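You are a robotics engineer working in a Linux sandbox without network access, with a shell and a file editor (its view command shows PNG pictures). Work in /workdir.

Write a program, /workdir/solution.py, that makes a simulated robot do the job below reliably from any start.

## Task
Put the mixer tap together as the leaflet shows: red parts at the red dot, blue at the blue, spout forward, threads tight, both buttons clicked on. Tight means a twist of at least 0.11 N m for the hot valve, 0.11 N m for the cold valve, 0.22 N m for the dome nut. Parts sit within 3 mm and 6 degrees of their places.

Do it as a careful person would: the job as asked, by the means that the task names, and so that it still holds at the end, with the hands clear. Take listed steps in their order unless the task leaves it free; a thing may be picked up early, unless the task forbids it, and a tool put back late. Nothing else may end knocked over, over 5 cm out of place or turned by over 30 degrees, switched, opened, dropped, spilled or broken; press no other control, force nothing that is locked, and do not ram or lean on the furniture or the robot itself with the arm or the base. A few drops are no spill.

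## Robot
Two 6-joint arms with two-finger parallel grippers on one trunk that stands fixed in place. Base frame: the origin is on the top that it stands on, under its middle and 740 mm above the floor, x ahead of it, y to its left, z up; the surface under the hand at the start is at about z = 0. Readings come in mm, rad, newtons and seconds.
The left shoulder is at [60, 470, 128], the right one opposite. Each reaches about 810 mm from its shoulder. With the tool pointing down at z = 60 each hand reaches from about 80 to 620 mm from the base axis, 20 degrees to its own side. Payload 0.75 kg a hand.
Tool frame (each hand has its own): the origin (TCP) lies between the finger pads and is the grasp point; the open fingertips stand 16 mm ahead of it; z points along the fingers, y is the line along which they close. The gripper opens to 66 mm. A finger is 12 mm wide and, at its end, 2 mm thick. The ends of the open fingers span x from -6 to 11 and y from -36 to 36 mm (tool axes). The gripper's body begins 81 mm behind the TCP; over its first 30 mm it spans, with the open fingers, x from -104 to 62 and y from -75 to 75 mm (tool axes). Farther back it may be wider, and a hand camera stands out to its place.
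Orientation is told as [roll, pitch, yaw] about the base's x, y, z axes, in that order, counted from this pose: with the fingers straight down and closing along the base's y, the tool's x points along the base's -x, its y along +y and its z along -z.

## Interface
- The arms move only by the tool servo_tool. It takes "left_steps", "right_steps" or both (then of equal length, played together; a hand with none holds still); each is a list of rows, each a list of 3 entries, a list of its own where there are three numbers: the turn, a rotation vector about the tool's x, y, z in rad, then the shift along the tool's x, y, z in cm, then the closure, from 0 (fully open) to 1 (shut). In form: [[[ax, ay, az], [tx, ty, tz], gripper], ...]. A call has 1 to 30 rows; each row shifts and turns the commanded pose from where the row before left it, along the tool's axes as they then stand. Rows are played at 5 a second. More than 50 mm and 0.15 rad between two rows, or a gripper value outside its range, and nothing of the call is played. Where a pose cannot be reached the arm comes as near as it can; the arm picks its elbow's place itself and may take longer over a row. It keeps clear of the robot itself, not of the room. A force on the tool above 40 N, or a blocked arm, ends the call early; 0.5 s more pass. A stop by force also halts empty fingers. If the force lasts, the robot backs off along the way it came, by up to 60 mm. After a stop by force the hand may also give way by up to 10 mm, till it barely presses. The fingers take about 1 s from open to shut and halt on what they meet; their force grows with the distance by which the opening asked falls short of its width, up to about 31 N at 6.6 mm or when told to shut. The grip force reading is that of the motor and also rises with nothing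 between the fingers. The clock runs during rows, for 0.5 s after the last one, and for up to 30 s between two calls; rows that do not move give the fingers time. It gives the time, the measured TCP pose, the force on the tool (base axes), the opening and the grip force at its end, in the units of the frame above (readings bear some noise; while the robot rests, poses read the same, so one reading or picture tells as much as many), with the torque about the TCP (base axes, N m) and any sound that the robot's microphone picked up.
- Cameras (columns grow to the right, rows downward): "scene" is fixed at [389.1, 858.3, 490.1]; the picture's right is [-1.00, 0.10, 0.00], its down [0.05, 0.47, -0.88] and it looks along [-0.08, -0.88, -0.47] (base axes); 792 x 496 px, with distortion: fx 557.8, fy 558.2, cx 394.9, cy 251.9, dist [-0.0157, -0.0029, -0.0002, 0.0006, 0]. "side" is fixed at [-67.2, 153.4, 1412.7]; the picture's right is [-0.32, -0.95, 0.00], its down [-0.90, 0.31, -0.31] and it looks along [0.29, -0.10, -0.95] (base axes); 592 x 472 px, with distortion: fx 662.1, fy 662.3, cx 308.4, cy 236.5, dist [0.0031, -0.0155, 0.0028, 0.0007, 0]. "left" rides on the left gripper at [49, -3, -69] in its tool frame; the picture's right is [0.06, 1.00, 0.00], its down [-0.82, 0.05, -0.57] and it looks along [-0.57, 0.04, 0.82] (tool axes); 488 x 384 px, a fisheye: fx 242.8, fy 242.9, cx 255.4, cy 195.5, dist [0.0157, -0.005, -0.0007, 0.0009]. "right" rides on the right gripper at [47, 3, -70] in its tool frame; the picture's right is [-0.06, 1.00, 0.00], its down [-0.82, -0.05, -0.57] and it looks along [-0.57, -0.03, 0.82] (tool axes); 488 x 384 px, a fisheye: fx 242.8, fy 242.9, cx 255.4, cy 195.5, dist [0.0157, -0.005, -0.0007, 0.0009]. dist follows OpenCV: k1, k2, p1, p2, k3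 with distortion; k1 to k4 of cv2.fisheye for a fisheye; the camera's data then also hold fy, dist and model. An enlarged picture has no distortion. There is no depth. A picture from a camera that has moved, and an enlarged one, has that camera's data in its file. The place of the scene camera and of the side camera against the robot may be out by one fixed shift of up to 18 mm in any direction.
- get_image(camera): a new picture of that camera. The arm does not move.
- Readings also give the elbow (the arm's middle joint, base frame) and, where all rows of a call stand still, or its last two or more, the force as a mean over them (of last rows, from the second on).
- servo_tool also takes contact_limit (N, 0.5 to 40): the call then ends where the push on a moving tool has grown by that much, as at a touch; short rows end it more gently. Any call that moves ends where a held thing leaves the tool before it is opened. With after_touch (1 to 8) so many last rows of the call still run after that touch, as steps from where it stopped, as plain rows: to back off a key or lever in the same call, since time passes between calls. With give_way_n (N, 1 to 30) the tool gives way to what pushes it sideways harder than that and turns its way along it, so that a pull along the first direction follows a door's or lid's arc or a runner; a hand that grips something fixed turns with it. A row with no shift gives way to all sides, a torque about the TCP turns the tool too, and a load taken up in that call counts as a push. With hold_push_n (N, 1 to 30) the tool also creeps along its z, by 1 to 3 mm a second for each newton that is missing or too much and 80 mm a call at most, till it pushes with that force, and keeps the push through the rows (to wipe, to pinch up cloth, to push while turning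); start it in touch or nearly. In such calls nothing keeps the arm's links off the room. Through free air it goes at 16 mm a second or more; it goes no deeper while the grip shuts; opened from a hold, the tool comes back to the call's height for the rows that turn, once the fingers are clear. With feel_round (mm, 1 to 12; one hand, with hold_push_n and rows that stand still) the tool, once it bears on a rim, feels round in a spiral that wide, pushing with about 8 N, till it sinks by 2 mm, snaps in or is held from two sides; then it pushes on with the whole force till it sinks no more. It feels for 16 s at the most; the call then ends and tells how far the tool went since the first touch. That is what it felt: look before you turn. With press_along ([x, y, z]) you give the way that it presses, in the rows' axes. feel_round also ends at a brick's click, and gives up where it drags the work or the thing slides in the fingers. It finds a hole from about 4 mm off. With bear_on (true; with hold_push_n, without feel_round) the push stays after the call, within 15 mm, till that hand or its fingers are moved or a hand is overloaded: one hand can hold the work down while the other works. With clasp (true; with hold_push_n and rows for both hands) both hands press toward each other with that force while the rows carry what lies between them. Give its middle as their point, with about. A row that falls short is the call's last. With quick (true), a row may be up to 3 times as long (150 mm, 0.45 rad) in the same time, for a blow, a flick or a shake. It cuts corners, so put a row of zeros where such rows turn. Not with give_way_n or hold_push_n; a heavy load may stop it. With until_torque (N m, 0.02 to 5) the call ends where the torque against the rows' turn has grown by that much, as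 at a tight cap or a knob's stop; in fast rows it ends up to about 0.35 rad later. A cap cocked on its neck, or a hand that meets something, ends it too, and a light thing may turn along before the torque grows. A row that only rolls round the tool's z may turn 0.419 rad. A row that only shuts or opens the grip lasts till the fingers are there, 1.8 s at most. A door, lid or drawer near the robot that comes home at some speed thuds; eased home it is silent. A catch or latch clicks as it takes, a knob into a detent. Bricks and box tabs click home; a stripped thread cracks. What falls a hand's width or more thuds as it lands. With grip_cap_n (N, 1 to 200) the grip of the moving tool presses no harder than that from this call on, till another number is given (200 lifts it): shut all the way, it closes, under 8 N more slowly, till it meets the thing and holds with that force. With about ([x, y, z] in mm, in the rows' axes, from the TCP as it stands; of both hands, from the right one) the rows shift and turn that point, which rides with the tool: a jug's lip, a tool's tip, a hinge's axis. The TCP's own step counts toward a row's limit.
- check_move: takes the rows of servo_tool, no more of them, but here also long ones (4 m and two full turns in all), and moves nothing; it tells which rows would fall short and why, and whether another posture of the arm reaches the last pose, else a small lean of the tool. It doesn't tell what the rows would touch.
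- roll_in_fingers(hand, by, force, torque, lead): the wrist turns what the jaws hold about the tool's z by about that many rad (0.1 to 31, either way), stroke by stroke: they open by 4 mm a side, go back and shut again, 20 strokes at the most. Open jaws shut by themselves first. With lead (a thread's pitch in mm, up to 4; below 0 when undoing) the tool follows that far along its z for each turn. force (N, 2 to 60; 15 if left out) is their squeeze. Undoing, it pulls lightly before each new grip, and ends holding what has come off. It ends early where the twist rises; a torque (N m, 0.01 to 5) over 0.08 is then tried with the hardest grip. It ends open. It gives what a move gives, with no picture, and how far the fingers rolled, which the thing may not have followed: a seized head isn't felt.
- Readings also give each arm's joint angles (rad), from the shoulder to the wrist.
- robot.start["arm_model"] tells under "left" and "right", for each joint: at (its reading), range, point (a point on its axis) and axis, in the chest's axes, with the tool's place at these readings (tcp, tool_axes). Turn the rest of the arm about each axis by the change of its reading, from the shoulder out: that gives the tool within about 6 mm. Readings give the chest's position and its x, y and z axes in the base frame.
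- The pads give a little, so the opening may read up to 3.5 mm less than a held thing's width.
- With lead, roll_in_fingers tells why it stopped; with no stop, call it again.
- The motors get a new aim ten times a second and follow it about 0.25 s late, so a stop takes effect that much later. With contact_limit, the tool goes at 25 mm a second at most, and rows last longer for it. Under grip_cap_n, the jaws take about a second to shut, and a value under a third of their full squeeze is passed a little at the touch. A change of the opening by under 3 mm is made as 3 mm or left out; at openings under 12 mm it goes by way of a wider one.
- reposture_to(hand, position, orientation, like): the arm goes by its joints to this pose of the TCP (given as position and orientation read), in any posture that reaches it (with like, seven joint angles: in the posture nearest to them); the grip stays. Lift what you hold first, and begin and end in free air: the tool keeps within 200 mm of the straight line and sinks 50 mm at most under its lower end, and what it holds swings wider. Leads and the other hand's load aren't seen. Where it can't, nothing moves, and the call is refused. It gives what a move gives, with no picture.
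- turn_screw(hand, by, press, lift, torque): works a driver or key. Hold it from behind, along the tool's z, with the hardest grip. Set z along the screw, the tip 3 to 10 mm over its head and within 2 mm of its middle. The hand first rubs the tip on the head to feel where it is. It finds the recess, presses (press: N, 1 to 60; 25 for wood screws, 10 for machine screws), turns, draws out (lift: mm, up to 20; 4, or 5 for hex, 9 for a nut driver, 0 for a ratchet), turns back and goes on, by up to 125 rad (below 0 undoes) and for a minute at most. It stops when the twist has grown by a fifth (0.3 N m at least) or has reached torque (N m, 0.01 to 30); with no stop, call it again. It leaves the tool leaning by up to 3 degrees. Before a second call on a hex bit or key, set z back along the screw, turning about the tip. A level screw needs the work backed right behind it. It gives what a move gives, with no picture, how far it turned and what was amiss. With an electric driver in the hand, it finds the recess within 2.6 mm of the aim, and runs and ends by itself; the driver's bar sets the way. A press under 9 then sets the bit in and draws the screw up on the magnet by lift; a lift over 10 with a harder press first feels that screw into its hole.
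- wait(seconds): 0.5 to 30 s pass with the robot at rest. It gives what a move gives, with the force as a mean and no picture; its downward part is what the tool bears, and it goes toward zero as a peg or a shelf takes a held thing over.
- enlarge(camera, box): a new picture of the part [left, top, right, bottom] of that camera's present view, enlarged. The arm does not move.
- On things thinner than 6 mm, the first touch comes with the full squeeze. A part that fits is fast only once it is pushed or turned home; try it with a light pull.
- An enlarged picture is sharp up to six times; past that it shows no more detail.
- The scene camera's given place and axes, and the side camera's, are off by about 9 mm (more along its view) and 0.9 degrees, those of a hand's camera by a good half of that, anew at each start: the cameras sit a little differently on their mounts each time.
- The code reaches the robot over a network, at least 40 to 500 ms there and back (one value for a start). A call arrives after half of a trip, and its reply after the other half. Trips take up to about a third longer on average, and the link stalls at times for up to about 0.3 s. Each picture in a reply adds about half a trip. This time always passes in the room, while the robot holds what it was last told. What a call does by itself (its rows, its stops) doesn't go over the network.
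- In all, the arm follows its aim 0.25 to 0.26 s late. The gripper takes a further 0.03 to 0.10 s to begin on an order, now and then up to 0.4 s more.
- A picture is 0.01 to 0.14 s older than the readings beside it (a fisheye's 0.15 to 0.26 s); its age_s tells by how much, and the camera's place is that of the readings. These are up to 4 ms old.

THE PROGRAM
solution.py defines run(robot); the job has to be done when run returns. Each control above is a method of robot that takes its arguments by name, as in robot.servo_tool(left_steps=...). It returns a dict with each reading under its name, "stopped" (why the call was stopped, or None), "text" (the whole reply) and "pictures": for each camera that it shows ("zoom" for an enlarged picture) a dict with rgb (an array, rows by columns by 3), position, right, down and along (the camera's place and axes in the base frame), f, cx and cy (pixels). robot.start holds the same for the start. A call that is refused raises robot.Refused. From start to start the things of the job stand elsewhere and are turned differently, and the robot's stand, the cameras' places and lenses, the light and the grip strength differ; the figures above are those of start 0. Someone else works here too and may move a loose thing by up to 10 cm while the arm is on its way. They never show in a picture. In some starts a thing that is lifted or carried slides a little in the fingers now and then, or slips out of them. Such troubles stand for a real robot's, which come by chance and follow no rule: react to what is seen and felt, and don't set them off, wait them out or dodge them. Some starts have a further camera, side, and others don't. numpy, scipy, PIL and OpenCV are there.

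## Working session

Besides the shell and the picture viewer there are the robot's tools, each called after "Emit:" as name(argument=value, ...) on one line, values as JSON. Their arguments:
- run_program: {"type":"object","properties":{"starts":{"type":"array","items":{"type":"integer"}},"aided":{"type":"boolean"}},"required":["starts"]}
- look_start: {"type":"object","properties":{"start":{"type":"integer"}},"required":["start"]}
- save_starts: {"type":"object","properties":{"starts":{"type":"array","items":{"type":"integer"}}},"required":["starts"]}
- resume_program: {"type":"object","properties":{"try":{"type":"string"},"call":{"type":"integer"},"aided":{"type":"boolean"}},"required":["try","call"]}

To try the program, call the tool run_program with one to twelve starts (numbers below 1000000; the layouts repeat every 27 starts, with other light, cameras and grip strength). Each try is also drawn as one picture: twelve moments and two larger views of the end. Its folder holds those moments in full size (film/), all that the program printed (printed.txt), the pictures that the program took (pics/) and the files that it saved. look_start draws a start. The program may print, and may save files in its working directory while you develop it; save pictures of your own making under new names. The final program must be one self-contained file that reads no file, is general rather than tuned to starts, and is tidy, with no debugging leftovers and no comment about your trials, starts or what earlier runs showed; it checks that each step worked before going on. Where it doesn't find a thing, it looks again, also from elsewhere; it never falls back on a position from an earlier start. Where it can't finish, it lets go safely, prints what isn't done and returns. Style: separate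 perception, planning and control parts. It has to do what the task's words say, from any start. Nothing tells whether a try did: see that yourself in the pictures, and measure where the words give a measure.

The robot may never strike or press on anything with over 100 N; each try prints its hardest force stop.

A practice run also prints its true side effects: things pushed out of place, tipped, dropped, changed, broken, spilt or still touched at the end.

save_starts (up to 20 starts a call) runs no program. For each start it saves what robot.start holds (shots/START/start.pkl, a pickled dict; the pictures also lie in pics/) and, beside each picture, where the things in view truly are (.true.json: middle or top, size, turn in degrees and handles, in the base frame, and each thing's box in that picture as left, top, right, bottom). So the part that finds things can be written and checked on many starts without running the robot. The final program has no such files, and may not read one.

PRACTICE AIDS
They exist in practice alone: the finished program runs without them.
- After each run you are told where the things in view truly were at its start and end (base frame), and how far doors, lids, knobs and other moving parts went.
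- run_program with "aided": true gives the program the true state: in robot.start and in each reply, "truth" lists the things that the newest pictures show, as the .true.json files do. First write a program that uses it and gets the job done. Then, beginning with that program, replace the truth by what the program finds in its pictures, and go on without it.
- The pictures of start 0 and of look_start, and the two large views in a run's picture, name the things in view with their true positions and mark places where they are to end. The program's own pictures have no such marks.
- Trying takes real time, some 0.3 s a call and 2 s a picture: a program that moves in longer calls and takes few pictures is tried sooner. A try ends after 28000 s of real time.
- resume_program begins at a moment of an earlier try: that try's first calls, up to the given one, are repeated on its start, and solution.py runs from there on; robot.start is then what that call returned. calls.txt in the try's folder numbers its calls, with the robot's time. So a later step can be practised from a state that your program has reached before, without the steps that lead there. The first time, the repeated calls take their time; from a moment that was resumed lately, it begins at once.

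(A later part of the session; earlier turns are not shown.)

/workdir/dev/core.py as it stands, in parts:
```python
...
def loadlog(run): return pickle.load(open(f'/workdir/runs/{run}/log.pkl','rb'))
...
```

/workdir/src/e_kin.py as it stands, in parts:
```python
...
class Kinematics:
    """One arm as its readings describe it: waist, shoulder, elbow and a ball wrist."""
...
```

```bash
cd /workdir; cat src/b_pic.py src/c_models.py src/e_kin.py; cat dev/core.py dev/lib0.py dev/mont.py
```

```text
# ======================================================================================
# Perception: pictures and edge fitting
# ======================================================================================

DARK = 14  # added to the brightness that a contrast is measured against, so grain in the shade counts little


class Picture:
    """One picture, with the best known pose of its camera in the room."""

    def __init__(self, data, pose=None):
        self.rgb = np.ascontiguousarray(data["rgb"])
        self.height, self.width = self.rgb.shape[:2]
        self.focal = np.array([data["f"], data.get("fy", data["f"])])
        self.centre = np.array([data["cx"], data["cy"]])
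        self.fisheye = data["dist"] if data.get("model") == "fisheye" else None
        axes = np.column_stack([data["right"], data["down"], data["along"]])
        self.told = frame(Rotation.from_matrix(axes).as_matrix(), data["position"])
        self.pose = self.told if pose is None else pose
        self.screen = None
        self._tones = {}

    def project(self, points):
        """Pixels of points given in the camera's frame."""
        if self.fisheye is None:
            return points[..., :2] / np.maximum(points[..., 2:], 1e-3) * self.focal + self.centre
        radius = np.linalg.norm(points[..., :2], axis=-1, keepdims=True) + 1e-9
        return points[..., :2] / radius * self._bend(np.arctan2(radius, points[..., 2:])) * self.focal + self.centre

    def _bend(self, angle):
        k, square = self.fisheye, angle * angle
        return angle * (1 + square * (k[0] + square * (k[1] + square * (k[2] + square * k[3]))))

    def pixels(self, points):
        return self.project(apply(inverse(self.pose), points))

    def rays(self, pixels):
        """Directions in the room of these pixels."""
        plane = (np.asarray(pixels, float) - self.centre) / self.focal
        if self.fisheye is None:
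            rays = np.concatenate([plane, np.ones_like(plane[..., :1])], -1)
        else:
            angle = bent = np.linalg.norm(plane, axis=-1, keepdims=True) + 1e-9
            for _ in range(4):
                angle = angle + bent - self._bend(angle)
            rays = np.concatenate([plane / bent * np.sin(angle), np.cos(angle)], -1)
        return unit(rays) @ self.pose[:3, :3].T

    def on_plane(self, pixels, z):
        rays = self.rays(pixels)
        return self.pose[:3, 3] + rays * ((z - self.pose[2, 3]) / np.minimum(rays[..., 2:], -1e-3))

    def contains(self, pixels, margin=3):
        return ((pixels >= margin) & (pixels < [self.width - margin, self.height - margin])).all(-1)

    def tones(self, blur):
        """Brightness and two colour differences."""
        if blur not in self._tones:
            mix = np.array([[0.33, 0.34, 0.33], [0.9, 0.0, -0.9], [-0.6, 1.2, -0.6]], np.float32)
            self._tones[blur] = cv2.transform(cv2.GaussianBlur(self.rgb.astype(np.float32), (0, 0), blur), mix)
        return self._tones[blur]


def sample(image, pixels):
    grid = np.ascontiguousarray(pixels, np.float32)
    return cv2.remap(image, grid, None, cv2.INTER_LINEAR, borderMode=cv2.BORDER_REPLICATE)


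class Contour:
    """The samples of a shape's outline that one picture shows, and the edges found across them."""

    def __init__(self, picture, shape, pose, screens=()):
        self.picture = picture
        self.to_camera = inverse(picture.pose)
        local = self.to_camera @ pose
        eye = inverse(local)[:3, 3]
        points, tangents, lifted, weights = shape.outline(eye)
        seen = apply(local, points)
        keep = np.flatnonzero((weights > 0) & (seen[:, 2] > 10) & picture.contains(picture.project(seen)))
        keep = keep[~shape.hides(lifted[keep], eye)]
        self.unscreened = len(keep)
        for screen in filter(None, (picture.screen, *screens)):
            keep = keep[~screen.hides(apply(pose, lifted[keep]), picture.pose[:3, 3])]
        seen, tangents = seen[keep], tangents[keep] @ local[:3, :3].T
        self.index, self.points = keep, points[keep]
        self.pixels = picture.project(seen)
        self.range = np.linalg.norm(seen, axis=1)
        self.planes = unit(np.cross(seen, tangents))
        run = picture.project(seen + 0.1 * tangents) - self.pixels
        self.tangents = unit(run)
        self.normals = self.tangents[:, ::-1] * [1, -1]
        self.gain = 10 * ((picture.project(seen + 0.1 * self.planes) - self.pixels) * self.normals).sum(1)
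        self.weights = weights[keep] * np.minimum(10 * np.linalg.norm(run, axis=1) / (np.abs(self.gain) + 1e-9), 1)

    def search(self, reach, blur):
        """Finds the edges within reach pixels of each sample."""
        step = max(0.5, 0.6 * blur)
        count = int(reach / step) + 2
        offsets = np.arange(-count, count + 1) * step
        line = self.pixels[:, None] + offsets[None, :, None] * self.normals[:, None]
        tones = self.picture.tones(blur)
        lanes = [sample(tones, line + k * (1 + blur) * self.tangents[:, None]) for k in (-1, 0, 1)]
        profile = sum(lanes) / 3
        rise = np.linalg.norm(profile[:, 2:] - profile[:, :-2], axis=2) / (2 * step)
        sideways = np.linalg.norm(lanes[2] - lanes[0], axis=2)[:, 1:-1] / (2 + 2 * blur)
        before, peak, after = rise[:, :-2], rise[:, 1:-1], rise[:, 2:]
        contrast = (peak - 1.2 * sideways[:, 1:-1]).clip(0) * (blur + 0.7) * 2.5 / (profile[:, 2:-2, 0] + DARK)
        self.strength = ((peak > before) & (peak >= after)) * contrast ** 2 / (contrast ** 2 + 0.1 ** 2)
        self.offsets = offsets[2:-2] + step * 0.5 * (before - after) / np.minimum(before + after - 2 * peak, -1e-9)
        return self

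    def misfit(self, pose):
        """How far each sample has gone along its normal at this pose, and the rates of that."""
        room = apply(pose, self.points)
        scale = self.gain[:, None] * self.planes
        gone = (scale * apply(self.to_camera, room)).sum(1)
        pull = scale @ self.to_camera[:3, :3]
        return gone, np.hstack([pull, np.cross(room - pose[:3, 3], pull)])

    def match(self, gone, sigma):
        """The likeliest edge for each sample, and the trust in it."""
        errors = self.offsets - gone[:, None]
        likely = self.strength * np.exp(-0.5 * np.minimum((errors / sigma) ** 2, 50))
        best = likely.argmax(1)[:, None]
        return np.take_along_axis(errors, best, 1)[:, 0], np.take_along_axis(likely, best, 1)[:, 0]


class Fit:
    """A shape's pose, how much of its outline the pictures bear out, and how firmly they fix it."""

    def __init__(self, pose, score=0.0, support=0.0, information=None):
        self.pose, self.score, self.support = pose, score, support
        self.information = np.zeros((6, 6)) if information is None else information


def firmness(position_mm, turn_deg):
    """Information matrix of a guess with these standard errors along the room's axes."""
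    return np.diag(1 / np.r_[np.broadcast_to(position_mm, 3), np.radians(np.broadcast_to(turn_deg, 3))] ** 2)


def fit_shape(pictures, shape, pose, prior, sigmas=(6, 3, 1.5, 1), screens=(), anchor=None):
    """Moves the shape till its outline lies on the pictures' edges, from coarse to fine."""
    anchor = pose if anchor is None else anchor
    for sigma in sigmas:
        contours = [Contour(picture, shape, pose, screens) for picture in pictures]
        contours = [c.search(2.5 * sigma + 1, 0.7 if sigma < 2.5 else 1.2 if sigma < 5 else 2.0)
                    for c in contours if len(c.points) > 5]
        if not contours:
            return Fit(pose)
        for _ in range(4):
            information, pull, support, total = np.zeros((6, 6)), np.zeros(6), 0.0, 1e-9
            for contour in contours:
                gone, rates = contour.misfit(pose)
                errors, trust = contour.match(gone, sigma)
                weighted = rates.T * (trust * contour.weights / (2 * sigma) ** 2)
                information += weighted @ rates
                pull += weighted @ errors
                support += trust @ contour.weights
                total += contour.weights.sum()
            pose = nudged(pose, np.linalg.solve(information + prior, pull + prior @ difference(pose, anchor)))
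    return Fit(pose, support / total, support, information)


DIRECTIONS = 8


def direction_maps(tones):
    """For each of eight edge directions, how strongly such an edge shows near each pixel."""
    gx, gy = cv2.Sobel(tones, cv2.CV_32F, 1, 0, scale=0.125), cv2.Sobel(tones, cv2.CV_32F, 0, 1, scale=0.125)
    add = np.ones((1, 3), np.float32)
    xx, yy, xy = (cv2.transform(product, add) for product in (gx * gx, gy * gy, gx * gy))
    energy = np.hypot(xx - yy, 2 * xy) + 1e-9
    strength = energy / (energy + (0.035 * (tones[..., 0] + DARK)) ** 2)
    maps = []
    for angle in np.arange(DIRECTIONS) * 2 * np.pi / DIRECTIONS:
        agreement = 0.5 + ((xx - yy) * np.float32(np.cos(angle)) + 2 * xy * np.float32(np.sin(angle))) / (2 * energy)
        agreement *= agreement
        agreement *= agreement
        maps.append(cv2.GaussianBlur(strength * agreement * agreement, (0, 0), 0.8))
    maps = np.array(maps)
    return maps - 0.7 * maps.mean(0)


def slide(maps, pixels, normals, weights, reach, most=150):
    """Scores of a set of edge samples for every shift within reach."""
    pick = np.linspace(0, len(pixels) - 1, min(most, len(pixels))).astype(int)
    bins = np.round(np.arctan2(normals[pick, 1], normals[pick, 0]) * DIRECTIONS / np.pi).astype(int) % DIRECTIONS
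    size = 2 * reach + 1
    scores = np.zeros((size, size), np.float32)
    for k, (x, y), weight in zip(bins, np.round(pixels[pick]).astype(int) - reach, weights[pick].astype(np.float32)):
        left, top = max(-x, 0), max(-y, 0)
        window = maps[k, y + top:max(y + size, 0), x + left:max(x + size, 0)]
        scores[top:top + window.shape[0], left:left + window.shape[1]] += weight * window
    return scores / (weights[pick].sum() + 1e-9)


def peaks(scores, count, apart):
    """The highest separate maxima of a map, as (value, [x, y])."""
    tops = cv2.dilate(scores, np.ones((2 * apart + 1, 2 * apart + 1), np.uint8))
    rows, columns = np.nonzero((scores >= tops) & (scores > 0))
    order = np.argsort(-scores[rows, columns])[:count]
    return [(float(scores[rows[k], columns[k]]), np.array([columns[k], rows[k]], float)) for k in order]


def swings(picture, shape, pose, reach, count=3, screens=(), shrink=2):
    """Poses, swung about the camera by up to reach pixels, at which the outline meets most edges."""
    contour = Contour(picture, shape, pose, screens)
    if len(contour.points) < 10:
        return []
    small = cv2.resize(picture.tones(0.7), None, fx=1 / shrink, fy=1 / shrink, interpolation=cv2.INTER_AREA)
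    reach = int(reach / shrink) + 1
    scores = slide(direction_maps(small), (contour.pixels + 0.5) / shrink - 0.5, contour.normals,
                   contour.weights, reach, 300)
    middle, eye = contour.pixels.mean(0), shift(*picture.pose[:3, 3])
    poses = []
    for _, place in peaks(scores, count, 2):
        before, after = picture.rays([middle, middle + (place - reach) * shrink])
        poses.append(eye @ turn(np.cross(before, after)) @ inverse(eye) @ pose)
    return poses
# ======================================================================================
# Perception: what the things look like (mm; a part's origin is the middle of its foot)
# ======================================================================================

PORT_X, PORT_Z, COLLAR_Z, POST_Z, DOT_Y, DOT_Z = 90.0, 81.4, 74.4, 135.0, -43.0, 37.5
BOARD_Z = 8.0
TIP = 16.0  # the fingertips' lead over the TCP
FULL_OPENING = 66.0


def body_shape():
    """The red dot lies at -x, the blue one at +x, both on the front side, -y."""
    shape = Shape(2.5)
    shape.hull(box_corners((-139.5, 139.5), (-59.5, 59.5), (0, 35.3)))
    shape.hull(box_corners((-114, 114), (-24, 24), (30, 59)))
    for side in (-1, 1):
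        shape.line((-130, side * 59.8, 35.6), (130, side * 59.8, 35.6), (0, side, 1), 0.7, 60)
        shape.line((side * 139.8, -52, 35.6), (side * 139.8, 52, 35.6), (side, 0, 1), 0.7, 24)
        shape.circle(11.0, DOT_Z, shift(side * PORT_X, DOT_Y), weight=1.5)
        port = shift(side * PORT_X)
        shape.lathe([(19.0, 61), (19.0, PORT_Z)], port, [1]).circle(11.85, PORT_Z, port)
    shape.lathe([(20.9, 61), (20.9, COLLAR_Z)], rims=[1])
    shape.lathe([(13.3, COLLAR_Z), (13.3, POST_Z - 1), (12.0, POST_Z)], rims=[1, 2]).circle(9.4, POST_Z)
    for z in (85.5, 108.4):
        shape.circle(13.6, z, outward=(1, 0))
    return shape


def finger_corners(opening, side):
    gap = opening / 2
    corners = [(-3, 0, TIP), (7.1, 0, TIP), (-3, 1.5, TIP), (7.1, 1.5, TIP), (16.1, 22, -30), (-20, 22, -30),
               (-29, 7.4, -55), (26, 7.4, -52), (-29, 27, -55), (26, 27, -52), (-20, 27, -81), (20, 27, -81),
               (-20, 8, -81), (20, 8, -81)]
    return np.array([(x, side * (gap + y), z) for x, y, z in corners])


def fingers_shape(opening):
    """The two fingers in the tool's frame, with the edges that the hand's camera sees against the room."""
    shape = Shape()
    for side in (-1, 1):
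        corners = finger_corners(opening, side)
        shape.line(corners[3], corners[4], (1, side, 0), 1, 30)
        shape.line(corners[0], corners[6], (-1, -side, 0), 1, 40)
        shape.line(corners[0] + EX, corners[1] - EX, EZ, 1.5, 8)
    return shape


def fingers_screen(opening):
    shape = Shape()
    for side in (-1, 1):
        corners = finger_corners(opening, side)
        grown = corners + 0.5 * np.sign(corners - corners[:4].mean(0))
        shape.hull(grown[:7]).hull(np.vstack([grown[4:], [(12, side * (opening / 2 + 3), -12)]]))
    return shape


BODY = body_shape()
# ======================================================================================
# Planning: kinematics
# ======================================================================================

JOINTS = [0, 1, 3, 4, 5, 6]  # the readings list a seventh joint that does not move


class Kinematics:
    """One arm as its readings describe it: waist, shoulder, elbow and a ball wrist."""

    def __init__(self, start, hand):
        model = start["arm_model"][hand]
        points, at = np.array(model["point"], float), np.array(model["at"])
        self.limits = np.array(model["range"])[JOINTS]
        self.shoulder = points[1] + np.round(start["chest position"])
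        self.signs = np.where([True, False, False, True, False, True], np.sign(model["axis"][0][2]), 1.0)
        self.upper, self.fore = norm(points[3] - points[1]), norm(points[5] - points[3])
        self.hand = norm(model["tcp"] - points[5])
        self.crook = np.arctan2((points[3] - points[1]) @ level(at[0] * self.signs[0]), points[3, 2] - points[1, 2]) - at[1]

    def chain(self, joints):
        """Elbow, wrist, tool pose and the six joint axes."""
        waist, shoulder, elbow, roll, pitch, twist = joints * self.signs
        plane = about_z(waist)
        elbow_at = self.shoulder + self.upper * plane @ about_y(shoulder + self.crook)[:, 2]
        forearm = plane @ about_y(shoulder + elbow) @ about_z(roll)
        wrist_at = elbow_at + self.fore * forearm[:, 2]
        tool = forearm @ about_y(pitch) @ about_z(twist)
        axes = np.array([EZ, plane[:, 1], plane[:, 1], forearm[:, 2], forearm[:, 1], tool[:, 2]])
        return elbow_at, wrist_at, frame(tool, wrist_at + self.hand * tool[:, 2]), axes * self.signs[:, None]

    def forward(self, joints):
        return self.chain(joints)[2]

    def jacobian(self, joints):
        elbow, wrist, tool, axes = self.chain(joints)
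        pivots = np.array([self.shoulder, self.shoulder, elbow, wrist, wrist, wrist])
        return np.vstack([np.cross(axes, tool[:3, 3] - pivots).T, axes.T])

    def backward(self, pose, near=None):
        """Joint angles with the elbow up, as near to those given as can be; out of reach the arm is stretched."""
        reach = pose[:3, 3] - self.hand * pose[:3, 2] - self.shoulder
        waist, span = heading(reach), norm(reach)
        bend = np.arccos(np.clip((span ** 2 - self.upper ** 2 - self.fore ** 2) / (2 * self.upper * self.fore), -1, 1))
        rise = np.arctan2(np.hypot(reach[0], reach[1]), reach[2])
        rise -= np.arctan2(self.fore * np.sin(bend), self.upper + self.fore * np.cos(bend))
        wrist = (about_z(waist) @ about_y(rise + bend)).T @ pose[:3, :3]
        pitch = np.arctan2(np.hypot(wrist[0, 2], wrist[1, 2]), wrist[2, 2])
        roll, twist = np.arctan2(wrist[1, 2], wrist[0, 2]), np.arctan2(wrist[2, 1], -wrist[2, 0])
        joints = np.array([waist, rise - self.crook, bend + self.crook, roll, pitch, twist]) * self.signs
        if near is None:
            return joints
        other = joints * [1, 1, 1, 1, -1, 1] + [0, 0, 0, np.pi, 0, np.pi]
        return min((near + wrap(option - near) for option in (joints, other)), key=lambda option: norm(option - near))
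"""development loader: runs the source parts in one namespace"""
import glob,pickle,sys,os
os.environ.setdefault('OPENBLAS_NUM_THREADS','1')
for _f in sorted(glob.glob(os.environ.get('SRC','/workdir/src')+'/*.py')): exec(compile(open(_f).read(),_f,'exec'),globals())
from mont import mont
np.set_printoptions(precision=2,suppress=True,linewidth=170)
def draw(pic,items,scale=1,im=None,text=None,crop=None):
    if im is None: im=cv2.resize(pic.rgb[:,:,::-1],None,fx=scale,fy=scale,interpolation=cv2.INTER_CUBIC)
    for k,(shape,pose) in enumerate(items):
        c=Contour(pic,shape,pose)
        for u in (c.pixels+0.5)*scale-0.5: cv2.circle(im,(int(round(u[0]*16)),int(round(u[1]*16))),10,[(0,255,0),(255,0,255),(0,255,255),(255,255,0)][k%4],-1,cv2.LINE_AA,4)
    if text: cv2.putText(im,text,(3,15),0,0.5,(0,255,255),1)
    return im
def loadlog(run): return pickle.load(open(f'/workdir/runs/{run}/log.pkl','rb'))
def calibrate_dims(build,dims,groups,free,sigmas=(3,2,1.5,1,1),prior=None,screens=()):
    """groups: list of [pictures, pose]; joint least squares over dims and poses"""
    prior=firmness(30,10) if prior is None else prior
    for sigma in sigmas:
        S=build(dims); P=[build({**dims,k:dims[k]+1e-3}) for k in free]
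        H=np.eye(len(free))*0.3; g=np.zeros(len(free)); sc=[]; keep=[]
        for G in groups:
            f=fit_shape(G[0],S,G[1],prior,(sigma,)); G[1]=f.pose; sc.append(f.score)
            A=prior.copy(); B=np.zeros((6,len(free))); a=np.zeros(6)
            for pic in G[0]:
                c=Contour(pic,S,G[1])
                if len(c.points)<6: continue
                c.search(2.5*sigma+1,0.7); gone,Jp=c.misfit(G[1]); e,w=c.match(gone,sigma); w=w*c.weights/(2*sigma)**2
                eye=inverse(inverse(pic.pose)@G[1])[:3,3]; base=S.outline(eye)[0]
                D=[]
                for p in P:
                    o=p.outline(eye)[0]
                    D.append((((o-base)[c.index]*1e3@G[1][:3,:3].T)*Jp[:,:3]).sum(1) if o.shape==base.shape else np.zeros(len(e)))
                D=np.array(D).T
                A+=(Jp.T*w)@Jp; B+=(Jp.T*w)@D; a+=(Jp.T*w)@e; H+=(D.T*w)@D; g+=(D.T*w)@e
            Ai=np.linalg.inv(A); H-=B.T@Ai@B; g-=B.T@Ai@a; keep.append((Ai,B,a))
        d=np.linalg.solve(H,g)
        for k,x in zip(free,d): dims[k]+=x
        for G,(Ai,B,a) in zip(groups,keep): G[1]=nudged(G[1],Ai@(a-B@d))
    print('score',np.round(sc,2)); print({k:f'{dims[k]:.2f}±{s:.2f}' for k,s in zip(free,np.sqrt(np.diag(np.linalg.inv(H))))})
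    return dims
import numpy as np, pickle, time, cv2
from scipy.spatial.transform import Rotation as Rot
R0=np.diag([-1.,1.,-1.])
def rot(v): return Rot.from_rotvec(v).as_matrix()
def rv(R): return Rot.from_matrix(R).as_rotvec()
def T(R=np.eye(3),p=(0,0,0)):
    M=np.eye(4); M[:3,:3]=R; M[:3,3]=p; return M
def inv(M): return T(M[:3,:3].T,-M[:3,:3].T@M[:3,3])
def pose(p,rpy): return T(Rot.from_euler('xyz',rpy).as_matrix()@R0,p)
def rpy(M): return Rot.from_matrix(M[:3,:3]@R0).as_euler('xyz')
def read(r,h): return pose(r[h+'_position'],r[h+'_orientation'])
J=[0,1,3,4,5,6]
class Kin:
    def __init__(s,start,h):
        m=start['arm_model'][h]; c=np.array(start['chest position']); c=np.array([0,0,128.])
        s.at=np.array(m['at'])[J]; s.rng=np.array(m['range'])[J]
        s.pt=np.array(m['point'])[J]+c; s.ax=np.array(m['axis'])[J]; s.ax/=np.linalg.norm(s.ax,axis=1)[:,None]
        s.M=T(Rot.from_matrix(np.array(m['tool_axes']).T).as_matrix(),np.array(m['tcp'])+c)
    def fk(s,q,jac=False):
        A=np.eye(4); P=[];X=[]
        for i in range(6):
            P.append(A[:3,:3]@s.pt[i]+A[:3,3]); X.append(A[:3,:3]@s.ax[i])
            R=rot(s.ax[i]*(q[i]-s.at[i])); A=A@T(R,s.pt[i]-R@s.pt[i])
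        A=A@s.M
        if not jac: return A
        P=np.array(P);X=np.array(X)
        return A,np.vstack([np.cross(X,A[:3,3]-P).T,X.T])
    def ik(s,M,q):
        q=np.array(q,float)
        for k in range(50):
            A,Jm=s.fk(q,True); e=np.r_[M[:3,3]-A[:3,3],200*rv(M[:3,:3]@A[:3,:3].T)]
            if np.abs(e).max()<1e-4: break
            Jm[3:]*=200
            d=np.linalg.solve(Jm.T@Jm+1*np.eye(6),Jm.T@e); q+=d*min(1,0.4/np.abs(d).max())
        return q
def rows(A,B,g,mm=40,rad=0.13,n=1):
    d=np.linalg.norm(B[:3,3]-A[:3,3]); w=rv(A[:3,:3].T@B[:3,:3])
    n=max(n,int(np.ceil(d/mm)),int(np.ceil(np.linalg.norm(w)/rad)))
    out=[];C=A
    for k in range(1,n+1):
        N=T(A[:3,:3]@rot(w*k/n),A[:3,3]+(B[:3,3]-A[:3,3])*k/n); D=inv(C)@N
        out.append([rv(D[:3,:3]).tolist(),(D[:3,3]/10).tolist(),g]); C=N
    return out
class Bot:
    def __init__(s,robot):
        s.robot=robot; s.r=robot.start; s.log=[]
        s.cmd={h:read(s.r,h) for h in('left','right')}; s.g={'left':0,'right':0}
        s.kin={h:Kin(robot.start,h) for h in s.cmd} if 'arm_model' in robot.start else None
    def q(s,h): return np.array(s.r[h+'_joint angles'])[J]
    def go(s,kw={},mm=40,n=1,hold=0,**tg):
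        R={h:rows(s.cmd[h],M,s.g[h],mm,n=n) for h,M in tg.items()}; N=max(len(x) for x in R.values())
        R={h:rows(s.cmd[h],M,s.g[h],mm,n=N)+[[[0,0,0],[0,0,0],s.g[h]]]*hold for h,M in tg.items()}
        for k in range(0,N+hold,30):
            s.r=s.robot.servo_tool(**{h+'_steps':x[k:k+30] for h,x in R.items()},**kw)
            if s.r['stopped']: print('STOPPED',s.r['stopped']); break
        s.cmd.update(tg); s.note('go')
        return s.r
    def note(s,k,**x): s.log.append(dict(kind=k,cmd=dict(s.cmd),r={a:b for a,b in s.r.items() if a not in('pictures','text')},**x))
    def pic(s,cam,box=None,tag=None):
        r=s.robot.get_image(camera=cam) if box is None else s.robot.enlarge(camera=cam,box=[int(b) for b in box])
        p=list(r['pictures'].values())[0]; s.note('pic',cam=cam,pic=p,box=box,tag=tag,truth=r.get('truth')); return p
    def save(s): pickle.dump(dict(start=dict(s.robot.start),log=s.log),open('log.pkl','wb'))
def project(p,X):
    X=np.atleast_2d(X); C=(X-p['position'])@np.array([p['right'],p['down'],p['along']]).T
    if p.get('model')=='fisheye':
        r=np.hypot(C[:,0],C[:,1])+1e-9; th=np.arctan2(r,C[:,2]); k=p['dist']; t2=th*th
        d=th*(1+t2*(k[0]+t2*(k[1]+t2*(k[2]+t2*k[3]))))/r
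        x,y=C[:,0]*d,C[:,1]*d
    else:
        x,y=C[:,0]/C[:,2],C[:,1]/C[:,2]
        if 'dist' in p:
            k=p['dist']; r2=x*x+y*y; s=1+r2*(k[0]+r2*(k[1]+r2*k[4]))
            x,y=x*s+2*k[2]*x*y+k[3]*(r2+2*x*x),y*s+k[2]*(r2+2*y*y)+2*k[3]*x*y
    return np.c_[p['f']*x+p['cx'],p.get('fy',p['f'])*y+p['cy']]
def campose(p): return T(Rot.from_matrix(np.array([p['right'],p['down'],p['along']]).T).as_matrix(),p['position'])
def zoom_on(b,cam,X,rad,tag=None):
    """enlarge around world point X, radius rad mm"""
    p=dict(b.robot.start['pictures'][cam]) if not hasattr(b,'pics0') else dict(b.pics0[cam])
    if cam in('left','right'):
        C=read(b.r,cam)@inv(read(b.start0,cam))@campose(p)
        p.update(position=C[:3,3],right=C[:3,0],down=C[:3,1],along=C[:3,2])
    u=project(p,np.array(X,float))[0]; r=rad*p['f']/np.linalg.norm(np.array(X)-p['position'])
    H,W=p['rgb'].shape[:2]
    box=[max(0,u[0]-r),max(0,u[1]-r),min(W,u[0]+r),min(H,u[1]+r)]
    if box[2]-box[0]<10 or box[3]-box[1]<10: return None
    return b.pic(cam,box,tag)
def view(X,dist,yaw,pitch=0,off=20):
    """tool pose whose camera sees X at dist, off degrees from the tool z"""
    M=pose([0,0,0],[0,pitch,yaw]); a=np.radians(off)
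    d=np.array([49,0,-69.])+dist*np.array([-np.sin(a),0,np.cos(a)])
    M[:3,3]=np.array(X,float)-M[:3,:3]@d
    return M
def reach(b,h,M):
    q=b.kin[h].ik(M,b.q(h)); K=b.kin[h]
    return np.linalg.norm(K.fk(q)[:3,3]-M[:3,3])<1 and (q>K.rng[:,0]+0.02).all() and (q<K.rng[:,1]-0.02).all()
import sys,cv2,numpy as np
def mont(files,out,cols,scale=1.0,labels=True):
    ims=[]
    for f in files:
        im=cv2.imread(f) if isinstance(f,str) else f
        if im is None: continue
        im=cv2.resize(im,None,fx=scale,fy=scale,interpolation=cv2.INTER_AREA if scale<1 else cv2.INTER_CUBIC)
        if labels and isinstance(f,str): cv2.putText(im,f[-28:],(3,12),0,0.4,(0,255,255),1)
        ims.append(im)
    h=max(i.shape[0] for i in ims); w=max(i.shape[1] for i in ims)
    rows=(len(ims)+cols-1)//cols
    M=np.zeros((rows*h,cols*w,3),np.uint8)
    for k,im in enumerate(ims):
        r,c=divmod(k,cols); M[r*h:r*h+im.shape[0],c*w:c*w+im.shape[1]]=im
    cv2.imwrite(out,M)
if __name__=='__main__':
    mont(sys.argv[4:],sys.argv[1],int(sys.argv[2]),float(sys.argv[3]))
```

```bash
cd /workdir; cat dev/tab.py; python dev/tab.py | head -70; ls shots/0 shots/0/pics; ls runs; cat solution.py
```

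```text
import json,glob,collections
T=collections.defaultdict(list)
for s in range(27):
    seen={}
    for f in glob.glob(f'shots/{s}/pics/*.true.json'):
        for t in json.load(open(f))['things']:
            seen[(t['name'],tuple(t['centre']))]=t
    for k,t in sorted(seen.items()):
        T[t['name']].append((s,t))
for n,l in T.items():
    print('==',n,l[0][1]['size'])
    print(' | '.join(f"{s}:{[int(c) for c in t['centre']]} y{t['yaw']:.0f} t{t['tilt']}" + (' '+str({k:v for k,v in t.items() if k not in ('name','centre','size','yaw','tilt','foot_top_z','box')}) if len(t)>7 else '') for s,t in l).replace(', ',','))
== check valve [16.0, 16.0, 47.0]
0:[382,186,32] y-9 t0 | 1:[534,153,24] y-153 t0 | 2:[378,262,32] y-59 t0 | 3:[478,193,32] y118 t0 | 4:[365,439,8] y-4 t90 | 5:[319,196,32] y-29 t0 | 6:[378,286,32] y-100 t0 | 7:[349,350,32] y112 t0 | 8:[404,502,32] y-58 t0 | 9:[446,259,32] y162 t0 | 10:[348,164,32] y-89 t0 | 11:[385,301,32] y122 t0 | 12:[315,140,8] y-9 t90 | 13:[399,141,8] y178 t90 | 14:[368,250,32] y-118 t0 | 15:[448,151,24] y-157 t0 | 16:[324,370,32] y-62 t0 | 17:[568,215,8] y-68 t90 | 18:[388,446,32] y-133 t0 | 19:[368,469,32] y23 t0 | 20:[474,407,32] y-16 t0 | 21:[274,415,32] y-177 t0 | 22:[549,294,24] y100 t0 | 23:[399,290,32] y-11 t0 | 24:[463,400,32] y-165 t0 | 25:[322,309,32] y-163 t0 | 26:[317,382,32] y-77 t0
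== cold button [18.0, 18.0, 13.0]
0:[216,-388,15] y83 t0 | 1:[275,-290,15] y-163 t0 | 2:[168,-337,15] y-46 t0 | 3:[162,-304,7] y105 t0 | 4:[162,-372,7] y-179 t0 | 5:[217,-356,9] y-95 t90 | 6:[308,-289,15] y-39 t0 | 7:[300,-257,15] y-138 t0 | 8:[100,-178,7] y148 t0 | 9:[90,-233,7] y-136 t0 | 10:[234,-353,15] y-11 t0 | 11:[252,-332,15] y172 t0 | 12:[127,-312,7] y-59 t0 | 13:[234,-397,15] y-32 t0 | 14:[34,-324,7] y166 t0 | 15:[158,-233,7] y56 t0 | 16:[182,-281,15] y-101 t0 | 17:[233,-311,15] y-115 t0 | 18:[170,-257,7] y5 t0 | 19:[265,-289,15] y-166 t0 | 20:[257,-172,15] y24 t0 | 21:[73,-133,7] y-89 t0 | 22:[182,-244,7] y-78 t0 | 23:[129,-351,7] y-136 t0 | 24:[242,-320,15] y-111 t0 | 25:[178,-272,7] y74 t0 | 26:[287,-309,15] y179 t0
== cold valve [22.0, 25.0, 74.0]
0:[331,-369,19] y-36 t90 | 1:[330,-273,19] y130 t90 | 2:[285,-234,19] y145 t90 | 3:[339,-257,19] y114 t90 | 4:[422,-351,19] y-109 t90 | 5:[532,-337,19] y-23 t90 | 6:[387,-270,19] y-76 t90 | 7:[431,-210,19] y32 t90 | 8:[467,-213,19] y152 t90 | 9:[431,-357,19] y-68 t90 | 10:[412,-381,19] y109 t90 | 11:[511,-488,11] y-108 t90 | 12:[460,-299,19] y9 t90 | 13:[449,-309,19] y-95 t90 | 14:[406,-203,19] y-19 t90 | 15:[515,-469,11] y-10 t90 | 16:[298,-194,19] y-86 t90 | 17:[320,-405,19] y-43 t90 | 18:[339,-280,19] y110 t90 | 19:[481,-180,19] y77 t90 | 20:[425,-201,19] y-146 t90 | 21:[348,-260,19] y123 t90 | 22:[563,-327,11] y32 t89 | 23:[395,-395,19] y159 t90 | 24:[365,-356,19] y-41 t90 | 25:[516,-435,19] y54 t90 | 26:[530,-281,19] y-92 t90
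== cross handle [59.0, 59.0, 20.0]
0:[109,223,10] y141 t0 | 0:[129,-228,10] y26 t0 | 1:[90,-290,10] y-124 t0 | 1:[264,168,18] y57 t0 | 2:[193,-171,18] y-19 t0 | 2:[226,278,18] y28 t0 | 3:[235,238,18] y61 t0 | 3:[237,-280,18] y-122 t0 | 4:[232,389,18] y83 t0 | 4:[267,-290,18] y-105 t0 | 5:[140,-237,10] y51 t0 | 5:[252,213,18] y-131 t0 | 6:[174,-172,10] y161 t0 | 6:[270,322,18] y-35 t0 | 7:[78,-178,10] y157 t0 | 7:[247,496,18] y70 t0 | 8:[169,-332,10] y113 t0 | 8:[245,373,18] y39 t0 | 9:[206,-378,11] y-83 t3 | 9:[289,192,18] y91 t0 | 10:[133,167,10] y46 t0 | 10:[245,-211,10] y-95 t0 | 11:[83,-268,10] y-74 t0 | 11:[234,267,18] y94 t0 | 12:[202,280,11] y-180 t3 | 12:[263,-254,18] y-19 t0 | 13:[88,264,10] y38 t0 | 13:[204,-320,11] y81 t3 | 14:[80,235,10] y159 t0 | 14:[218,-205,18] y152 t0 | 15:[156,181,10] y163 t0 | 15:[299,-260,18] y-84 t0 | 16:[108,222,10] y-4 t0 | 16:[165,-358,18] y-167 t0 | 17:[147,-223,10] y20 t0 | 17:[286,153,14] y-73 t24 | 18:[104,262,10] y139 t0 | 18:[164,-115,10] y115 t0 | 19:[121,351,10] y-9 t0 | 19:[220,-180,18] y36 t0 | 20:[136,-255,10] y157 t0 | 20:[302,307,18] y167 t0 | 21:[189,280,18] y52 t0 | 21:[232,-227,18] y37 t0 | 22:[105,-324,10] y-150 t0 | 22:[257,392,18] y6 t0 | 23:[248,-315,18] y-6 t0 | 23:[270,207,18] y167 t0 | 24:[155,-235,10] y146 t0 | 24:[283,225,18] y8 t0 | 25:[157,273,10] y104 t0 | 25:[300,-333,18] y-74 t0 | 26:[217,202,18] y117 t0 | 26:[221,-268,18] y124 t0
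== dome nut [40.0, 40.0, 34.0]
0:[382,370,25] y47 t0 | 1:[476,227,25] y-62 t0 | 2:[434,446,25] y72 t0 | 3:[543,228,21] y-35 t14 | 4:[552,256,21] y-129 t14 | 5:[397,404,23] y65 t23 | 6:[429,278,25] y172 t0 | 7:[392,537,17] y175 t0 | 8:[469,522,22] y144 t16 | 9:[384,186,25] y124 t0 | 10:[510,198,25] y-89 t0 | 11:[330,396,25] y62 t0 | 12:[328,416,22] y138 t18 | 13:[501,156,23] y-178 t20 | 14:[389,434,25] y-166 t0 | 15:[401,177,25] y-88 t0 | 16:[500,335,23] y32 t19 | 17:[316,398,25] y26 t0 | 18:[544,323,23] y97 t23 | 19:[495,493,22] y18 t17 | 20:[374,230,25] y-47 t0 | 21:[303,482,22] y52 t15 | 22:[328,407,25] y97 t0 | 23:[399,403,25] y-163 t0 | 24:[348,412,25] y178 t0 | 25:[420,299,25] y-76 t0 | 26:[339,249,25] y-173 t0
== drying board [240.0, 320.0, 20.0]
0:[374,298,10] y-81 t0 | 0:[375,-345,21] y-90 t0 | 1:[375,285,10] y-90 t0 | 1:[388,-345,21] y-88 t0 | 2:[319,-263,21] y-85 t0 | 2:[338,348,10] y-90 t0 | 3:[368,290,10] y-92 t0 | 3:[390,-336,21] y-89 t0 | 4:[375,285,10] y-90 t0 | 4:[383,-366,21] y-86 t0 | 5:[376,277,10] y-89 t0 | 5:[386,-361,21] y-90 t0 | 6:[382,390,10] y-91 t0 | 6:[395,-288,21] y-91 t0 | 7:[353,376,10] y-90 t0 | 7:[384,-256,21] y-91 t0 | 8:[359,394,10] y-93 t0 | 8:[375,-245,21] y-90 t0 | 9:[377,298,10] y-91 t0 | 9:[378,-327,21] y-90 t0 | 10:[379,-394,21] y-86 t0 | 10:[382,275,10] y-89 t0 | 11:[331,301,10] y-83 t0 | 11:[384,-357,21] y-86 t0 | 12:[375,285,10] y-90 t0 | 12:[379,-338,21] y-91 t0 | 13:[375,-345,21] y-90 t0 | 13:[375,285,10] y-90 t0 | 14:[331,-266,21] y-88 t0 | 14:[336,335,10] y-92 t0 | 15:[375,285,10] y-90 t0 | 15:[379,-312,21] y-84 t0 | 16:[306,-291,21] y-91 t0 | 16:[330,310,10] y-89 t0 | 17:[375,285,10] y-90 t0 | 18:[376,379,10] y-90 t0 | 18:[384,-268,21] y-93 t0 | 19:[356,-233,21] y-74 t0 | 19:[383,367,10] y-93 t0 | 20:[382,322,10] y-93 t0 |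 20:[386,-241,21] y-87 t0 | 21:[324,343,10] y-97 t0 | 21:[350,-288,21] y-85 t0 | 22:[357,321,10] y-83 t0 | 22:[375,-345,21] y-90 t0 | 23:[383,302,10] y-91 t0 | 23:[390,-364,21] y-92 t0 | 24:[355,305,10] y-93 t0 | 24:[381,-341,21] y-88 t0 | 25:[375,-345,21] y-90 t0 | 25:[375,285,10] y-90 t0 | 26:[331,268,10] y-83 t0 | 26:[374,-334,21] y-89 t0
== glide ring [40.0, 40.0, 5.0]
0:[471,351,19] y-81 t0 | 0:[480,-381,19] y-90 t0 | 1:[480,321,19] y-90 t0 | 1:[495,-376,19] y-88 t0 | 2:[427,-290,19] y-85 t0 | 2:[443,384,19] y-90 t0 | 3:[474,323,19] y-92 t0 | 3:[496,-370,19] y-89 t0 | 4:[480,321,19] y-90 t0 | 4:[490,-395,19] y-86 t0 | 5:[480,314,19] y-89 t0 | 5:[492,-396,19] y-90 t0 | 6:[488,425,19] y-91 t0 | 6:[500,-326,19] y-91 t0 | 7:[458,412,19] y-90 t0 | 7:[488,-295,19] y-91 t0 | 8:[466,424,19] y-93 t0 | 8:[480,-281,19] y-90 t0 | 9:[483,-363,19] y-90 t0 | 9:[483,332,19] y-91 t0 | 10:[486,-423,19] y-86 t0 | 10:[486,313,19] y-89 t0 | 11:[431,349,19] y-83 t0 | 11:[491,-385,19] y-86 t0 | 12:[480,321,19] y-90 t0 | 12:[483,-375,19] y-91 t0 | 13:[480,-381,19] y-90 t0 | 13:[480,321,19] y-90 t0 | 14:[437,-298,19] y-88 t0 | 14:[441,368,19] y-92 t0 | 15:[480,321,19] y-90 t0 | 15:[487,-338,19] y-84 t0 | 16:[410,-329,19] y-91 t0 | 16:[434,348,19] y-89 t0 | 17:[465,-442,19] y-98 t0 | 17:[480,321,19] y-90 t0 | 18:[481,415,19] y-90 t0 | 18:[486,-309,19] y-93 t0 | 19:[467,-240,19] y-74 t0 | 19:[489,398,19] y-93 t0 | 20:[488,353,19] y-93 t0 | 20:[493,-270,19] y-87 t0 | 21:[433,366,19] y-97 t0 | 21:[457,-316,19] y-85 t0 | 22:[457,369,19] y-83 t0 | 22:[480,-381,19] y-90 t0 | 23:[489,337,19] y-91 t0 | 23:[494,-403,19] y-92 t0 | 24:[462,336,19] y-93 t0 | 24:[487,-373,19] y-88 t0 | 25:[480,-381,19] y-90 t0 | 25:[480,321,19] y-90 t0 | 26:[431,316,19] y-83 t0 | 26:[480,-368,19] y-89 t0
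== hot button [18.0, 18.0, 13.0]
0:[281,399,15] y45 t0 | 1:[75,326,7] y82 t0 | 2:[256,434,15] y32 t0 | 3:[299,294,15] y5 t0 | 4:[98,268,7] y-157 t0 | 5:[220,342,15] y-17 t0 | 6:[203,452,7] y-69 t0 | 7:[259,306,15] y-170 t0 | 8:[221,461,15] y-50 t0 | 9:[232,279,15] y37 t0 | 10:[276,223,15] y89 t0 | 11:[228,384,15] y-108 t0 | 12:[144,218,7] y16 t0 | 13:[151,372,7] y150 t0 | 14:[250,345,15] y-92 t0 | 15:[206,341,10] y-166 t35 | 16:[253,356,15] y173 t0 | 17:[46,249,7] y-105 t0 | 18:[263,428,15] y22 t0 | 19:[307,344,15] y61 t0 | 20:[184,332,7] y137 t0 | 21:[177,354,15] y37 t0 | 22:[243,203,15] y-83 t0 | 23:[204,352,7] y-10 t0 | 24:[266,406,15] y71 t0 | 25:[282,151,9] y8 t90 | 26:[216,328,15] y146 t0
== hot valve [22.0, 25.0, 74.0]
0:[533,334,19] y-159 t90 | 1:[412,379,19] y38 t90 | 2:[330,301,19] y103 t90 | 3:[387,182,19] y138 t90 | 4:[392,334,19] y-169 t90 | 5:[408,340,19] y115 t90 | 6:[548,387,12] y-38 t88 | 7:[394,426,19] y-136 t90 | 8:[316,511,19] y-110 t90 | 9:[504,417,19] y12 t90 | 10:[331,371,19] y-125 t90 | 11:[435,155,11] y-25 t90 | 12:[533,190,19] y133 t90 | 13:[322,189,19] y-5 t90 | 14:[505,443,19] y177 t90 | 15:[395,384,19] y38 t90 | 16:[370,399,19] y120 t90 | 17:[514,384,19] y78 t90 | 18:[474,338,19] y124 t90 | 19:[515,265,19] y-105 t90 | 20:[302,198,11] y-118 t88 | 21:[581,428,11] y91 t90 | 22:[331,255,19] y142 t90 | 23:[364,159,11] y-9 t90 | 24:[404,328,19] y-109 t90 | 25:[372,372,19] y128 t90 | 26:[521,339,11] y-18 t90
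== swivel spout [40.0, 182.0, 86.0]
0:[359,-405,22] y-41 t86 | 1:[370,-469,33] y-168 t10 | 2:[290,-346,51] y-85 t0 | 3:[383,-504,16] y14 t90 | 4:[352,-448,51] y-86 t0 | 5:[368,-471,36] y58 t18 | 6:[339,-387,19] y-74 t90 | 7:[382,-358,38] y84 t14 | 8:[329,-319,38] y57 t14 | 9:[342,-407,51] y-90 t0 | 10:[348,-476,51] y-86 t0 | 11:[332,-478,33] y-172 t10 | 12:[341,-417,51] y-91 t0 | 13:[369,-440,36] y-4 t18 | 14:[298,-348,51] y-88 t0 | 15:[327,-459,33] y144 t11 | 16:[283,-391,36] y16 t18 | 17:[319,-465,51] y-98 t0 | 18:[343,-346,51] y-93 t0 | 19:[343,-320,51] y-74 t0 | 20:[355,-323,51] y-87 t0 | 21:[320,-371,51] y-85 t0 | 22:[339,-425,51] y-90 t0 | 23:[352,-443,51] y-92 t0 | 24:[348,-422,51] y-88 t0 | 25:[339,-425,51] y-90 t0 | 26:[337,-464,35] y103 t21
== tap body [280.0, 120.0, 135.0]
0:[351,-45,68] y176 t0 | 1:[397,-119,68] y9 t0 | 2:[274,25,68] y-137 t0 | 3:[368,-19,68] y-45 t0 | 4:[371,7,68] y-175 t0 | 5:[316,-67,68] y0 t0 | 6:[361,76,68] y-88 t0 | 7:[430,64,68] y-95 t0 | 8:[397,85,68] y54 t0 | 9:[359,-39,68] y177 t0 | 10:[351,-3,68] y173 t0 | 11:[323,-25,68] y-149 t0 | 12:[424,-34,68] y-112 t0 | 13:[333,0,68] y28 t0 | 14:[254,26,68] y57 t0 | 15:[299,-29,68] y35 t0 | 16:[316,-2,68] y165 t0 | 17:[339,-8,68] y6 t0 | 18:[379,88,68] y-121 t0 | 19:[331,43,68] y-165 t0 | 20:[311,5,68] y179 t0 | 21:[338,56,68] y22 t0 | 22:[341,-45,68] y120 t0 | 23:[418,-43,68] y-102 t0 | 24:[358,-53,68] y11 t0 | 25:[422,-8,68] y-114 t0 | 26:[315,-72,68] y19 t0
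== valve shroud [38.0, 38.0, 27.0]
0:[483,418,22] y69 t0 | 0:[534,-214,18] y171 t15 | 1:[396,-330,22] y148 t0 | 1:[494,420,18] y31 t15 | 2:[331,452,22] y38 t0 | 2:[344,-243,22] y-175 t0 | 3:[364,-386,22] y-106 t0 | 3:[416,388,22] y66 t0 | 4:[323,373,22] y-136 t0 | 4:[551,-305,19] y61 t17 | 5:[481,-338,22] y20 t0 | 5:[524,256,22] y-90 t0 | 6:[447,500,22] y-89 t0 | 6:[478,-267,22] y-165 t0 | 7:[394,-266,22] y94 t0 | 7:[426,326,22] y47 t0 | 8:[549,329,14] y99 t0 | 8:[551,-264,18] y148 t15 | 9:[372,-215,22] y-34 t0 | 9:[413,339,22] y89 t0 | 10:[464,395,22] y124 t0 | 10:[532,-478,22] y-159 t0 | 11:[429,238,22] y-159 t0 | 11:[444,-220,18] y-69 t17 | 12:[482,-450,22] y-91 t0 | 12:[531,248,22] y-9 t0 | 13:[429,401,22] y-151 t0 | 13:[452,-481,18] y-10 t15 | 14:[299,-268,22] y-85 t0 | 14:[323,469,18] y-171 t16 | 15:[375,271,22] y-170 t0 | 15:[432,-419,22] y116 t0 | 16:[346,212,22] y25 t0 | 16:[454,-429,18] y-68 t15 | 17:[411,328,22] y-73 t0 | 17:[541,-397,18] y71 t16 | 18:[332,-128,18] y-118 t14 | 18:[455,507,19] y-67 t21 | 19:[395,362,22] y-15 t0 | 19:[411,-172,22] y-158 t0 | 20:[413,309,22] y-149 t0 | 20:[542,-360,19] y179 t19 | 21:[379,465,19] y63 t22 | 21:[472,-223,22] y42 t0 | 22:[320,185,19] y-5 t19 | 22:[440,-247,22] y87 t0 | 23:[465,399,22] y81 t0 | 23:[467,-332,22] y-3 t0 | 24:[430,170,19] y-127 t17 | 24:[487,-240,22] y-13 t0 | 25:[376,-212,18] y45 t16 | 25:[507,402,22] y-137 t0 | 26:[387,378,22] y17 t0 | 26:[469,-220,22] y82 t0
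== leaflet [420.0, 193.0, 265.0]
17:[657,-36,133] y-90 t0
shots/0:
pics
start.pkl

shots/0/pics:
000_left.json
000_left.png
000_left.true.json
000_right.json
000_right.png
000_right.true.json
000_scene.json
000_scene.png
000_scene.true.json
000_side.json
000_side.png
000_side.true.json
003_start0
004_start0
005_start0
005_start1
006_start20
007_start4
007_start5
007_start6
008_start10
009_start25
import sys; sys.path.insert(0,'/workdir/dev')
from lib0 import *
def run(robot):
    b=Bot(robot); b.start0=robot.start
    t=[t for t in robot.start['truth'] if t['name']=='tap body'][0]
    c=np.array([*t['centre'][:2],0]); a=np.radians(t['yaw']); u=np.array([np.cos(a),np.sin(a),0])
    b.go(left=pose([250,300,260],[0,0,0]),right=pose([250,-230,260],[0,0,0]))
    def rep(n): print(n,b.r['right_position'],b.r['right_orientation'],b.r['right_force'],b.r['right_ft_torque'],b.r['right_width'],b.r['right_grip_force'],[(t['centre'],t['yaw'],t['tilt']) for t in b.robot.get_image(camera='side')['truth'] if t['name']=='tap body'])
    G=c+u*90; yaw=a+np.pi
    M=pose(G+[0,0,170],[0,0,yaw]); print(reach(b,'right',M)); b.go(right=M); rep('above')
    G=c+u*55
    M=pose(G+[0,0,100],[0,0,yaw]); b.go(right=M)
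    M=pose(G+[0,0,65],[0,0,yaw]); b.go(right=M,mm=10); rep('down'); b.pic('right')
    b.g['right']=1; b.go(right=M,hold=6); rep('shut')
    for k in range(6):
        M=M.copy(); M[:3,3]+=[-25,0,0]; b.go(right=M,mm=6); rep('drag')
    for k in range(4):
        P=M[:3,3]-M[:3,0]*55; R=rot([0,0,0.15]); M=T(R,P-R@P)@M; b.go(right=M,n=4); rep('turn')
    b.g['right']=0; b.go(right=M,hold=6); M=M.copy(); M[2,3]+=150; b.go(right=M); rep('up')
    b.save()
```

View /workdir/start0/pics/000_scene.png

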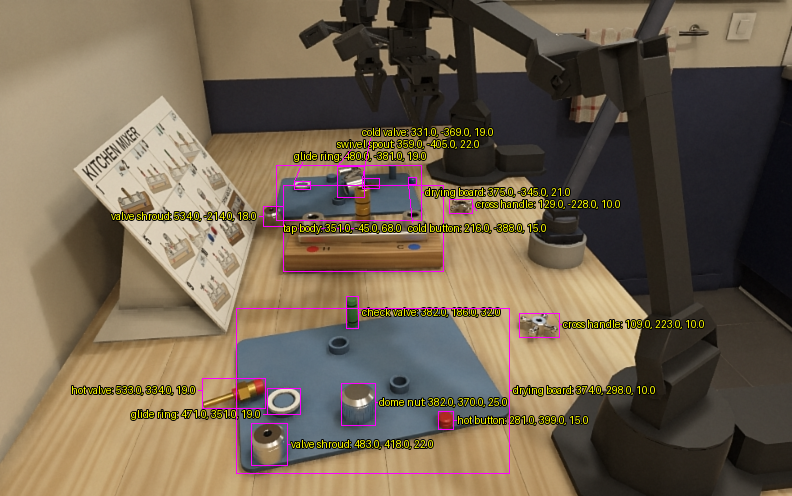

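View /workdir/start0/pics/000_left.png

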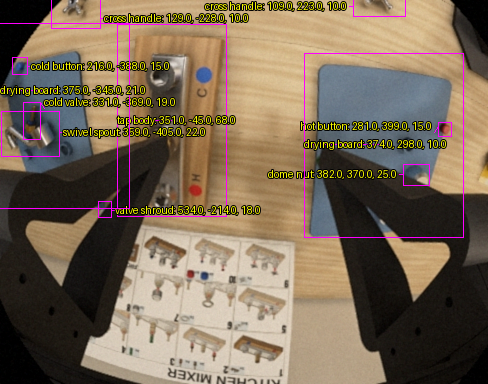

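```bash
cd /workdir; python - <<'E'
import sys; sys.path.insert(0,'dev')
from core import *
s=pickle.load(open('shots/0/start.pkl','rb'))
print(Kinematics(s,'left').limits.T, Kinematics(s,'right').limits.T)
print({k:v for k,v in s['pictures']['left'].items() if k!='rgb'})
L=loadlog('009_start25')['log']
print(L[3]['r'].keys())
for e in L:
    if e['kind']=='pic': print(e['truth'][:2]); break
print([k for k in s])
E
cat runs/009_start25/calls.txt | head -12; ls runs/009_start25 runs/009_start25/pics | head -30
```

```text
[[-3.05 -1.82  0.03 -3.05 -1.83 -3.05]
 [ 3.05  1.22  3.11  3.05  2.2   3.05]] [[-3.05 -1.82  0.03 -3.05 -1.83 -3.05]
 [ 3.05  1.22  3.11  3.05  2.2   3.05]]
{'position': array([228.7,  75.5, 347.9]), 'right': array([-0.05,  1.  ,  0.02]), 'down': array([0.82, 0.04, 0.57]), 'along': array([ 0.57,  0.04, -0.82]), 'f': 242.8, 'cx': 255.4, 'cy': 195.5, 'fy': 242.9, 'dist': array([ 0.02, -0.01, -0.  ,  0.  ]), 'model': 'fisheye', 'age_s': 0.217}
dict_keys(['stopped', 'time_s', 'left_position', 'left_orientation', 'left_force', 'left_ft_torque', 'left_width', 'left_grip_force', 'left_joint angles', 'left_elbow', 'right_position', 'right_orientation', 'right_force', 'right_ft_torque', 'right_width', 'right_grip_force', 'right_joint angles', 'right_elbow', "right joints allow a turn about the tool's z of", 'chest position', 'chest axes', 'truth'])
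[{'name': 'tap body', 'centre': [422.0, -8.0, 68.0], 'size': [280.0, 120.0, 135.0], 'yaw': -114.0, 'tilt': 0, 'foot_top_z': [0.0, 135.0]}, {'name': 'valve shroud', 'centre': [507.0, 402.0, 22.0], 'size': [38.0, 38.0, 27.0], 'yaw': -137.0, 'tilt': 0, 'foot_top_z': [8.0, 35.0]}]
['stopped', 'text', 'time_s', 'left_position', 'left_orientation', 'left_force', 'left_ft_torque', 'left_width', 'left_grip_force', 'left_joint angles', 'left_elbow', 'right_position', 'right_orientation', 'right_force', 'right_ft_torque', 'right_width', 'right_grip_force', 'right_joint angles', 'right_elbow', 'chest position', 'chest axes', 'pictures', 'arm_model']
1 1.6 s servo_tool
2 4.4 s servo_tool
3 4.6 s get_image
4 5.8 s servo_tool
5 7.3 s servo_tool
6 7.6 s get_image
7 7.9 s get_image
8 10.6 s servo_tool
9 10.9 s get_image
10 12.7 s servo_tool
11 12.9 s get_image
12 14.8 s servo_tool
runs/009_start25:
calls.txt
film
film.png
log.pkl
pics
printed.txt
solution.py

runs/009_start25/pics:
000_left.json
000_left.png
000_right.json
000_right.png
000_scene.json
000_scene.png
000_side.json
000_side.png
003_side.json
003_side.png
007_side.json
007_side.png
008_right.json
008_right.png
010_side.json
010_side.png
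013_side.json
013_side.png
015_side.json
015_side.png
```

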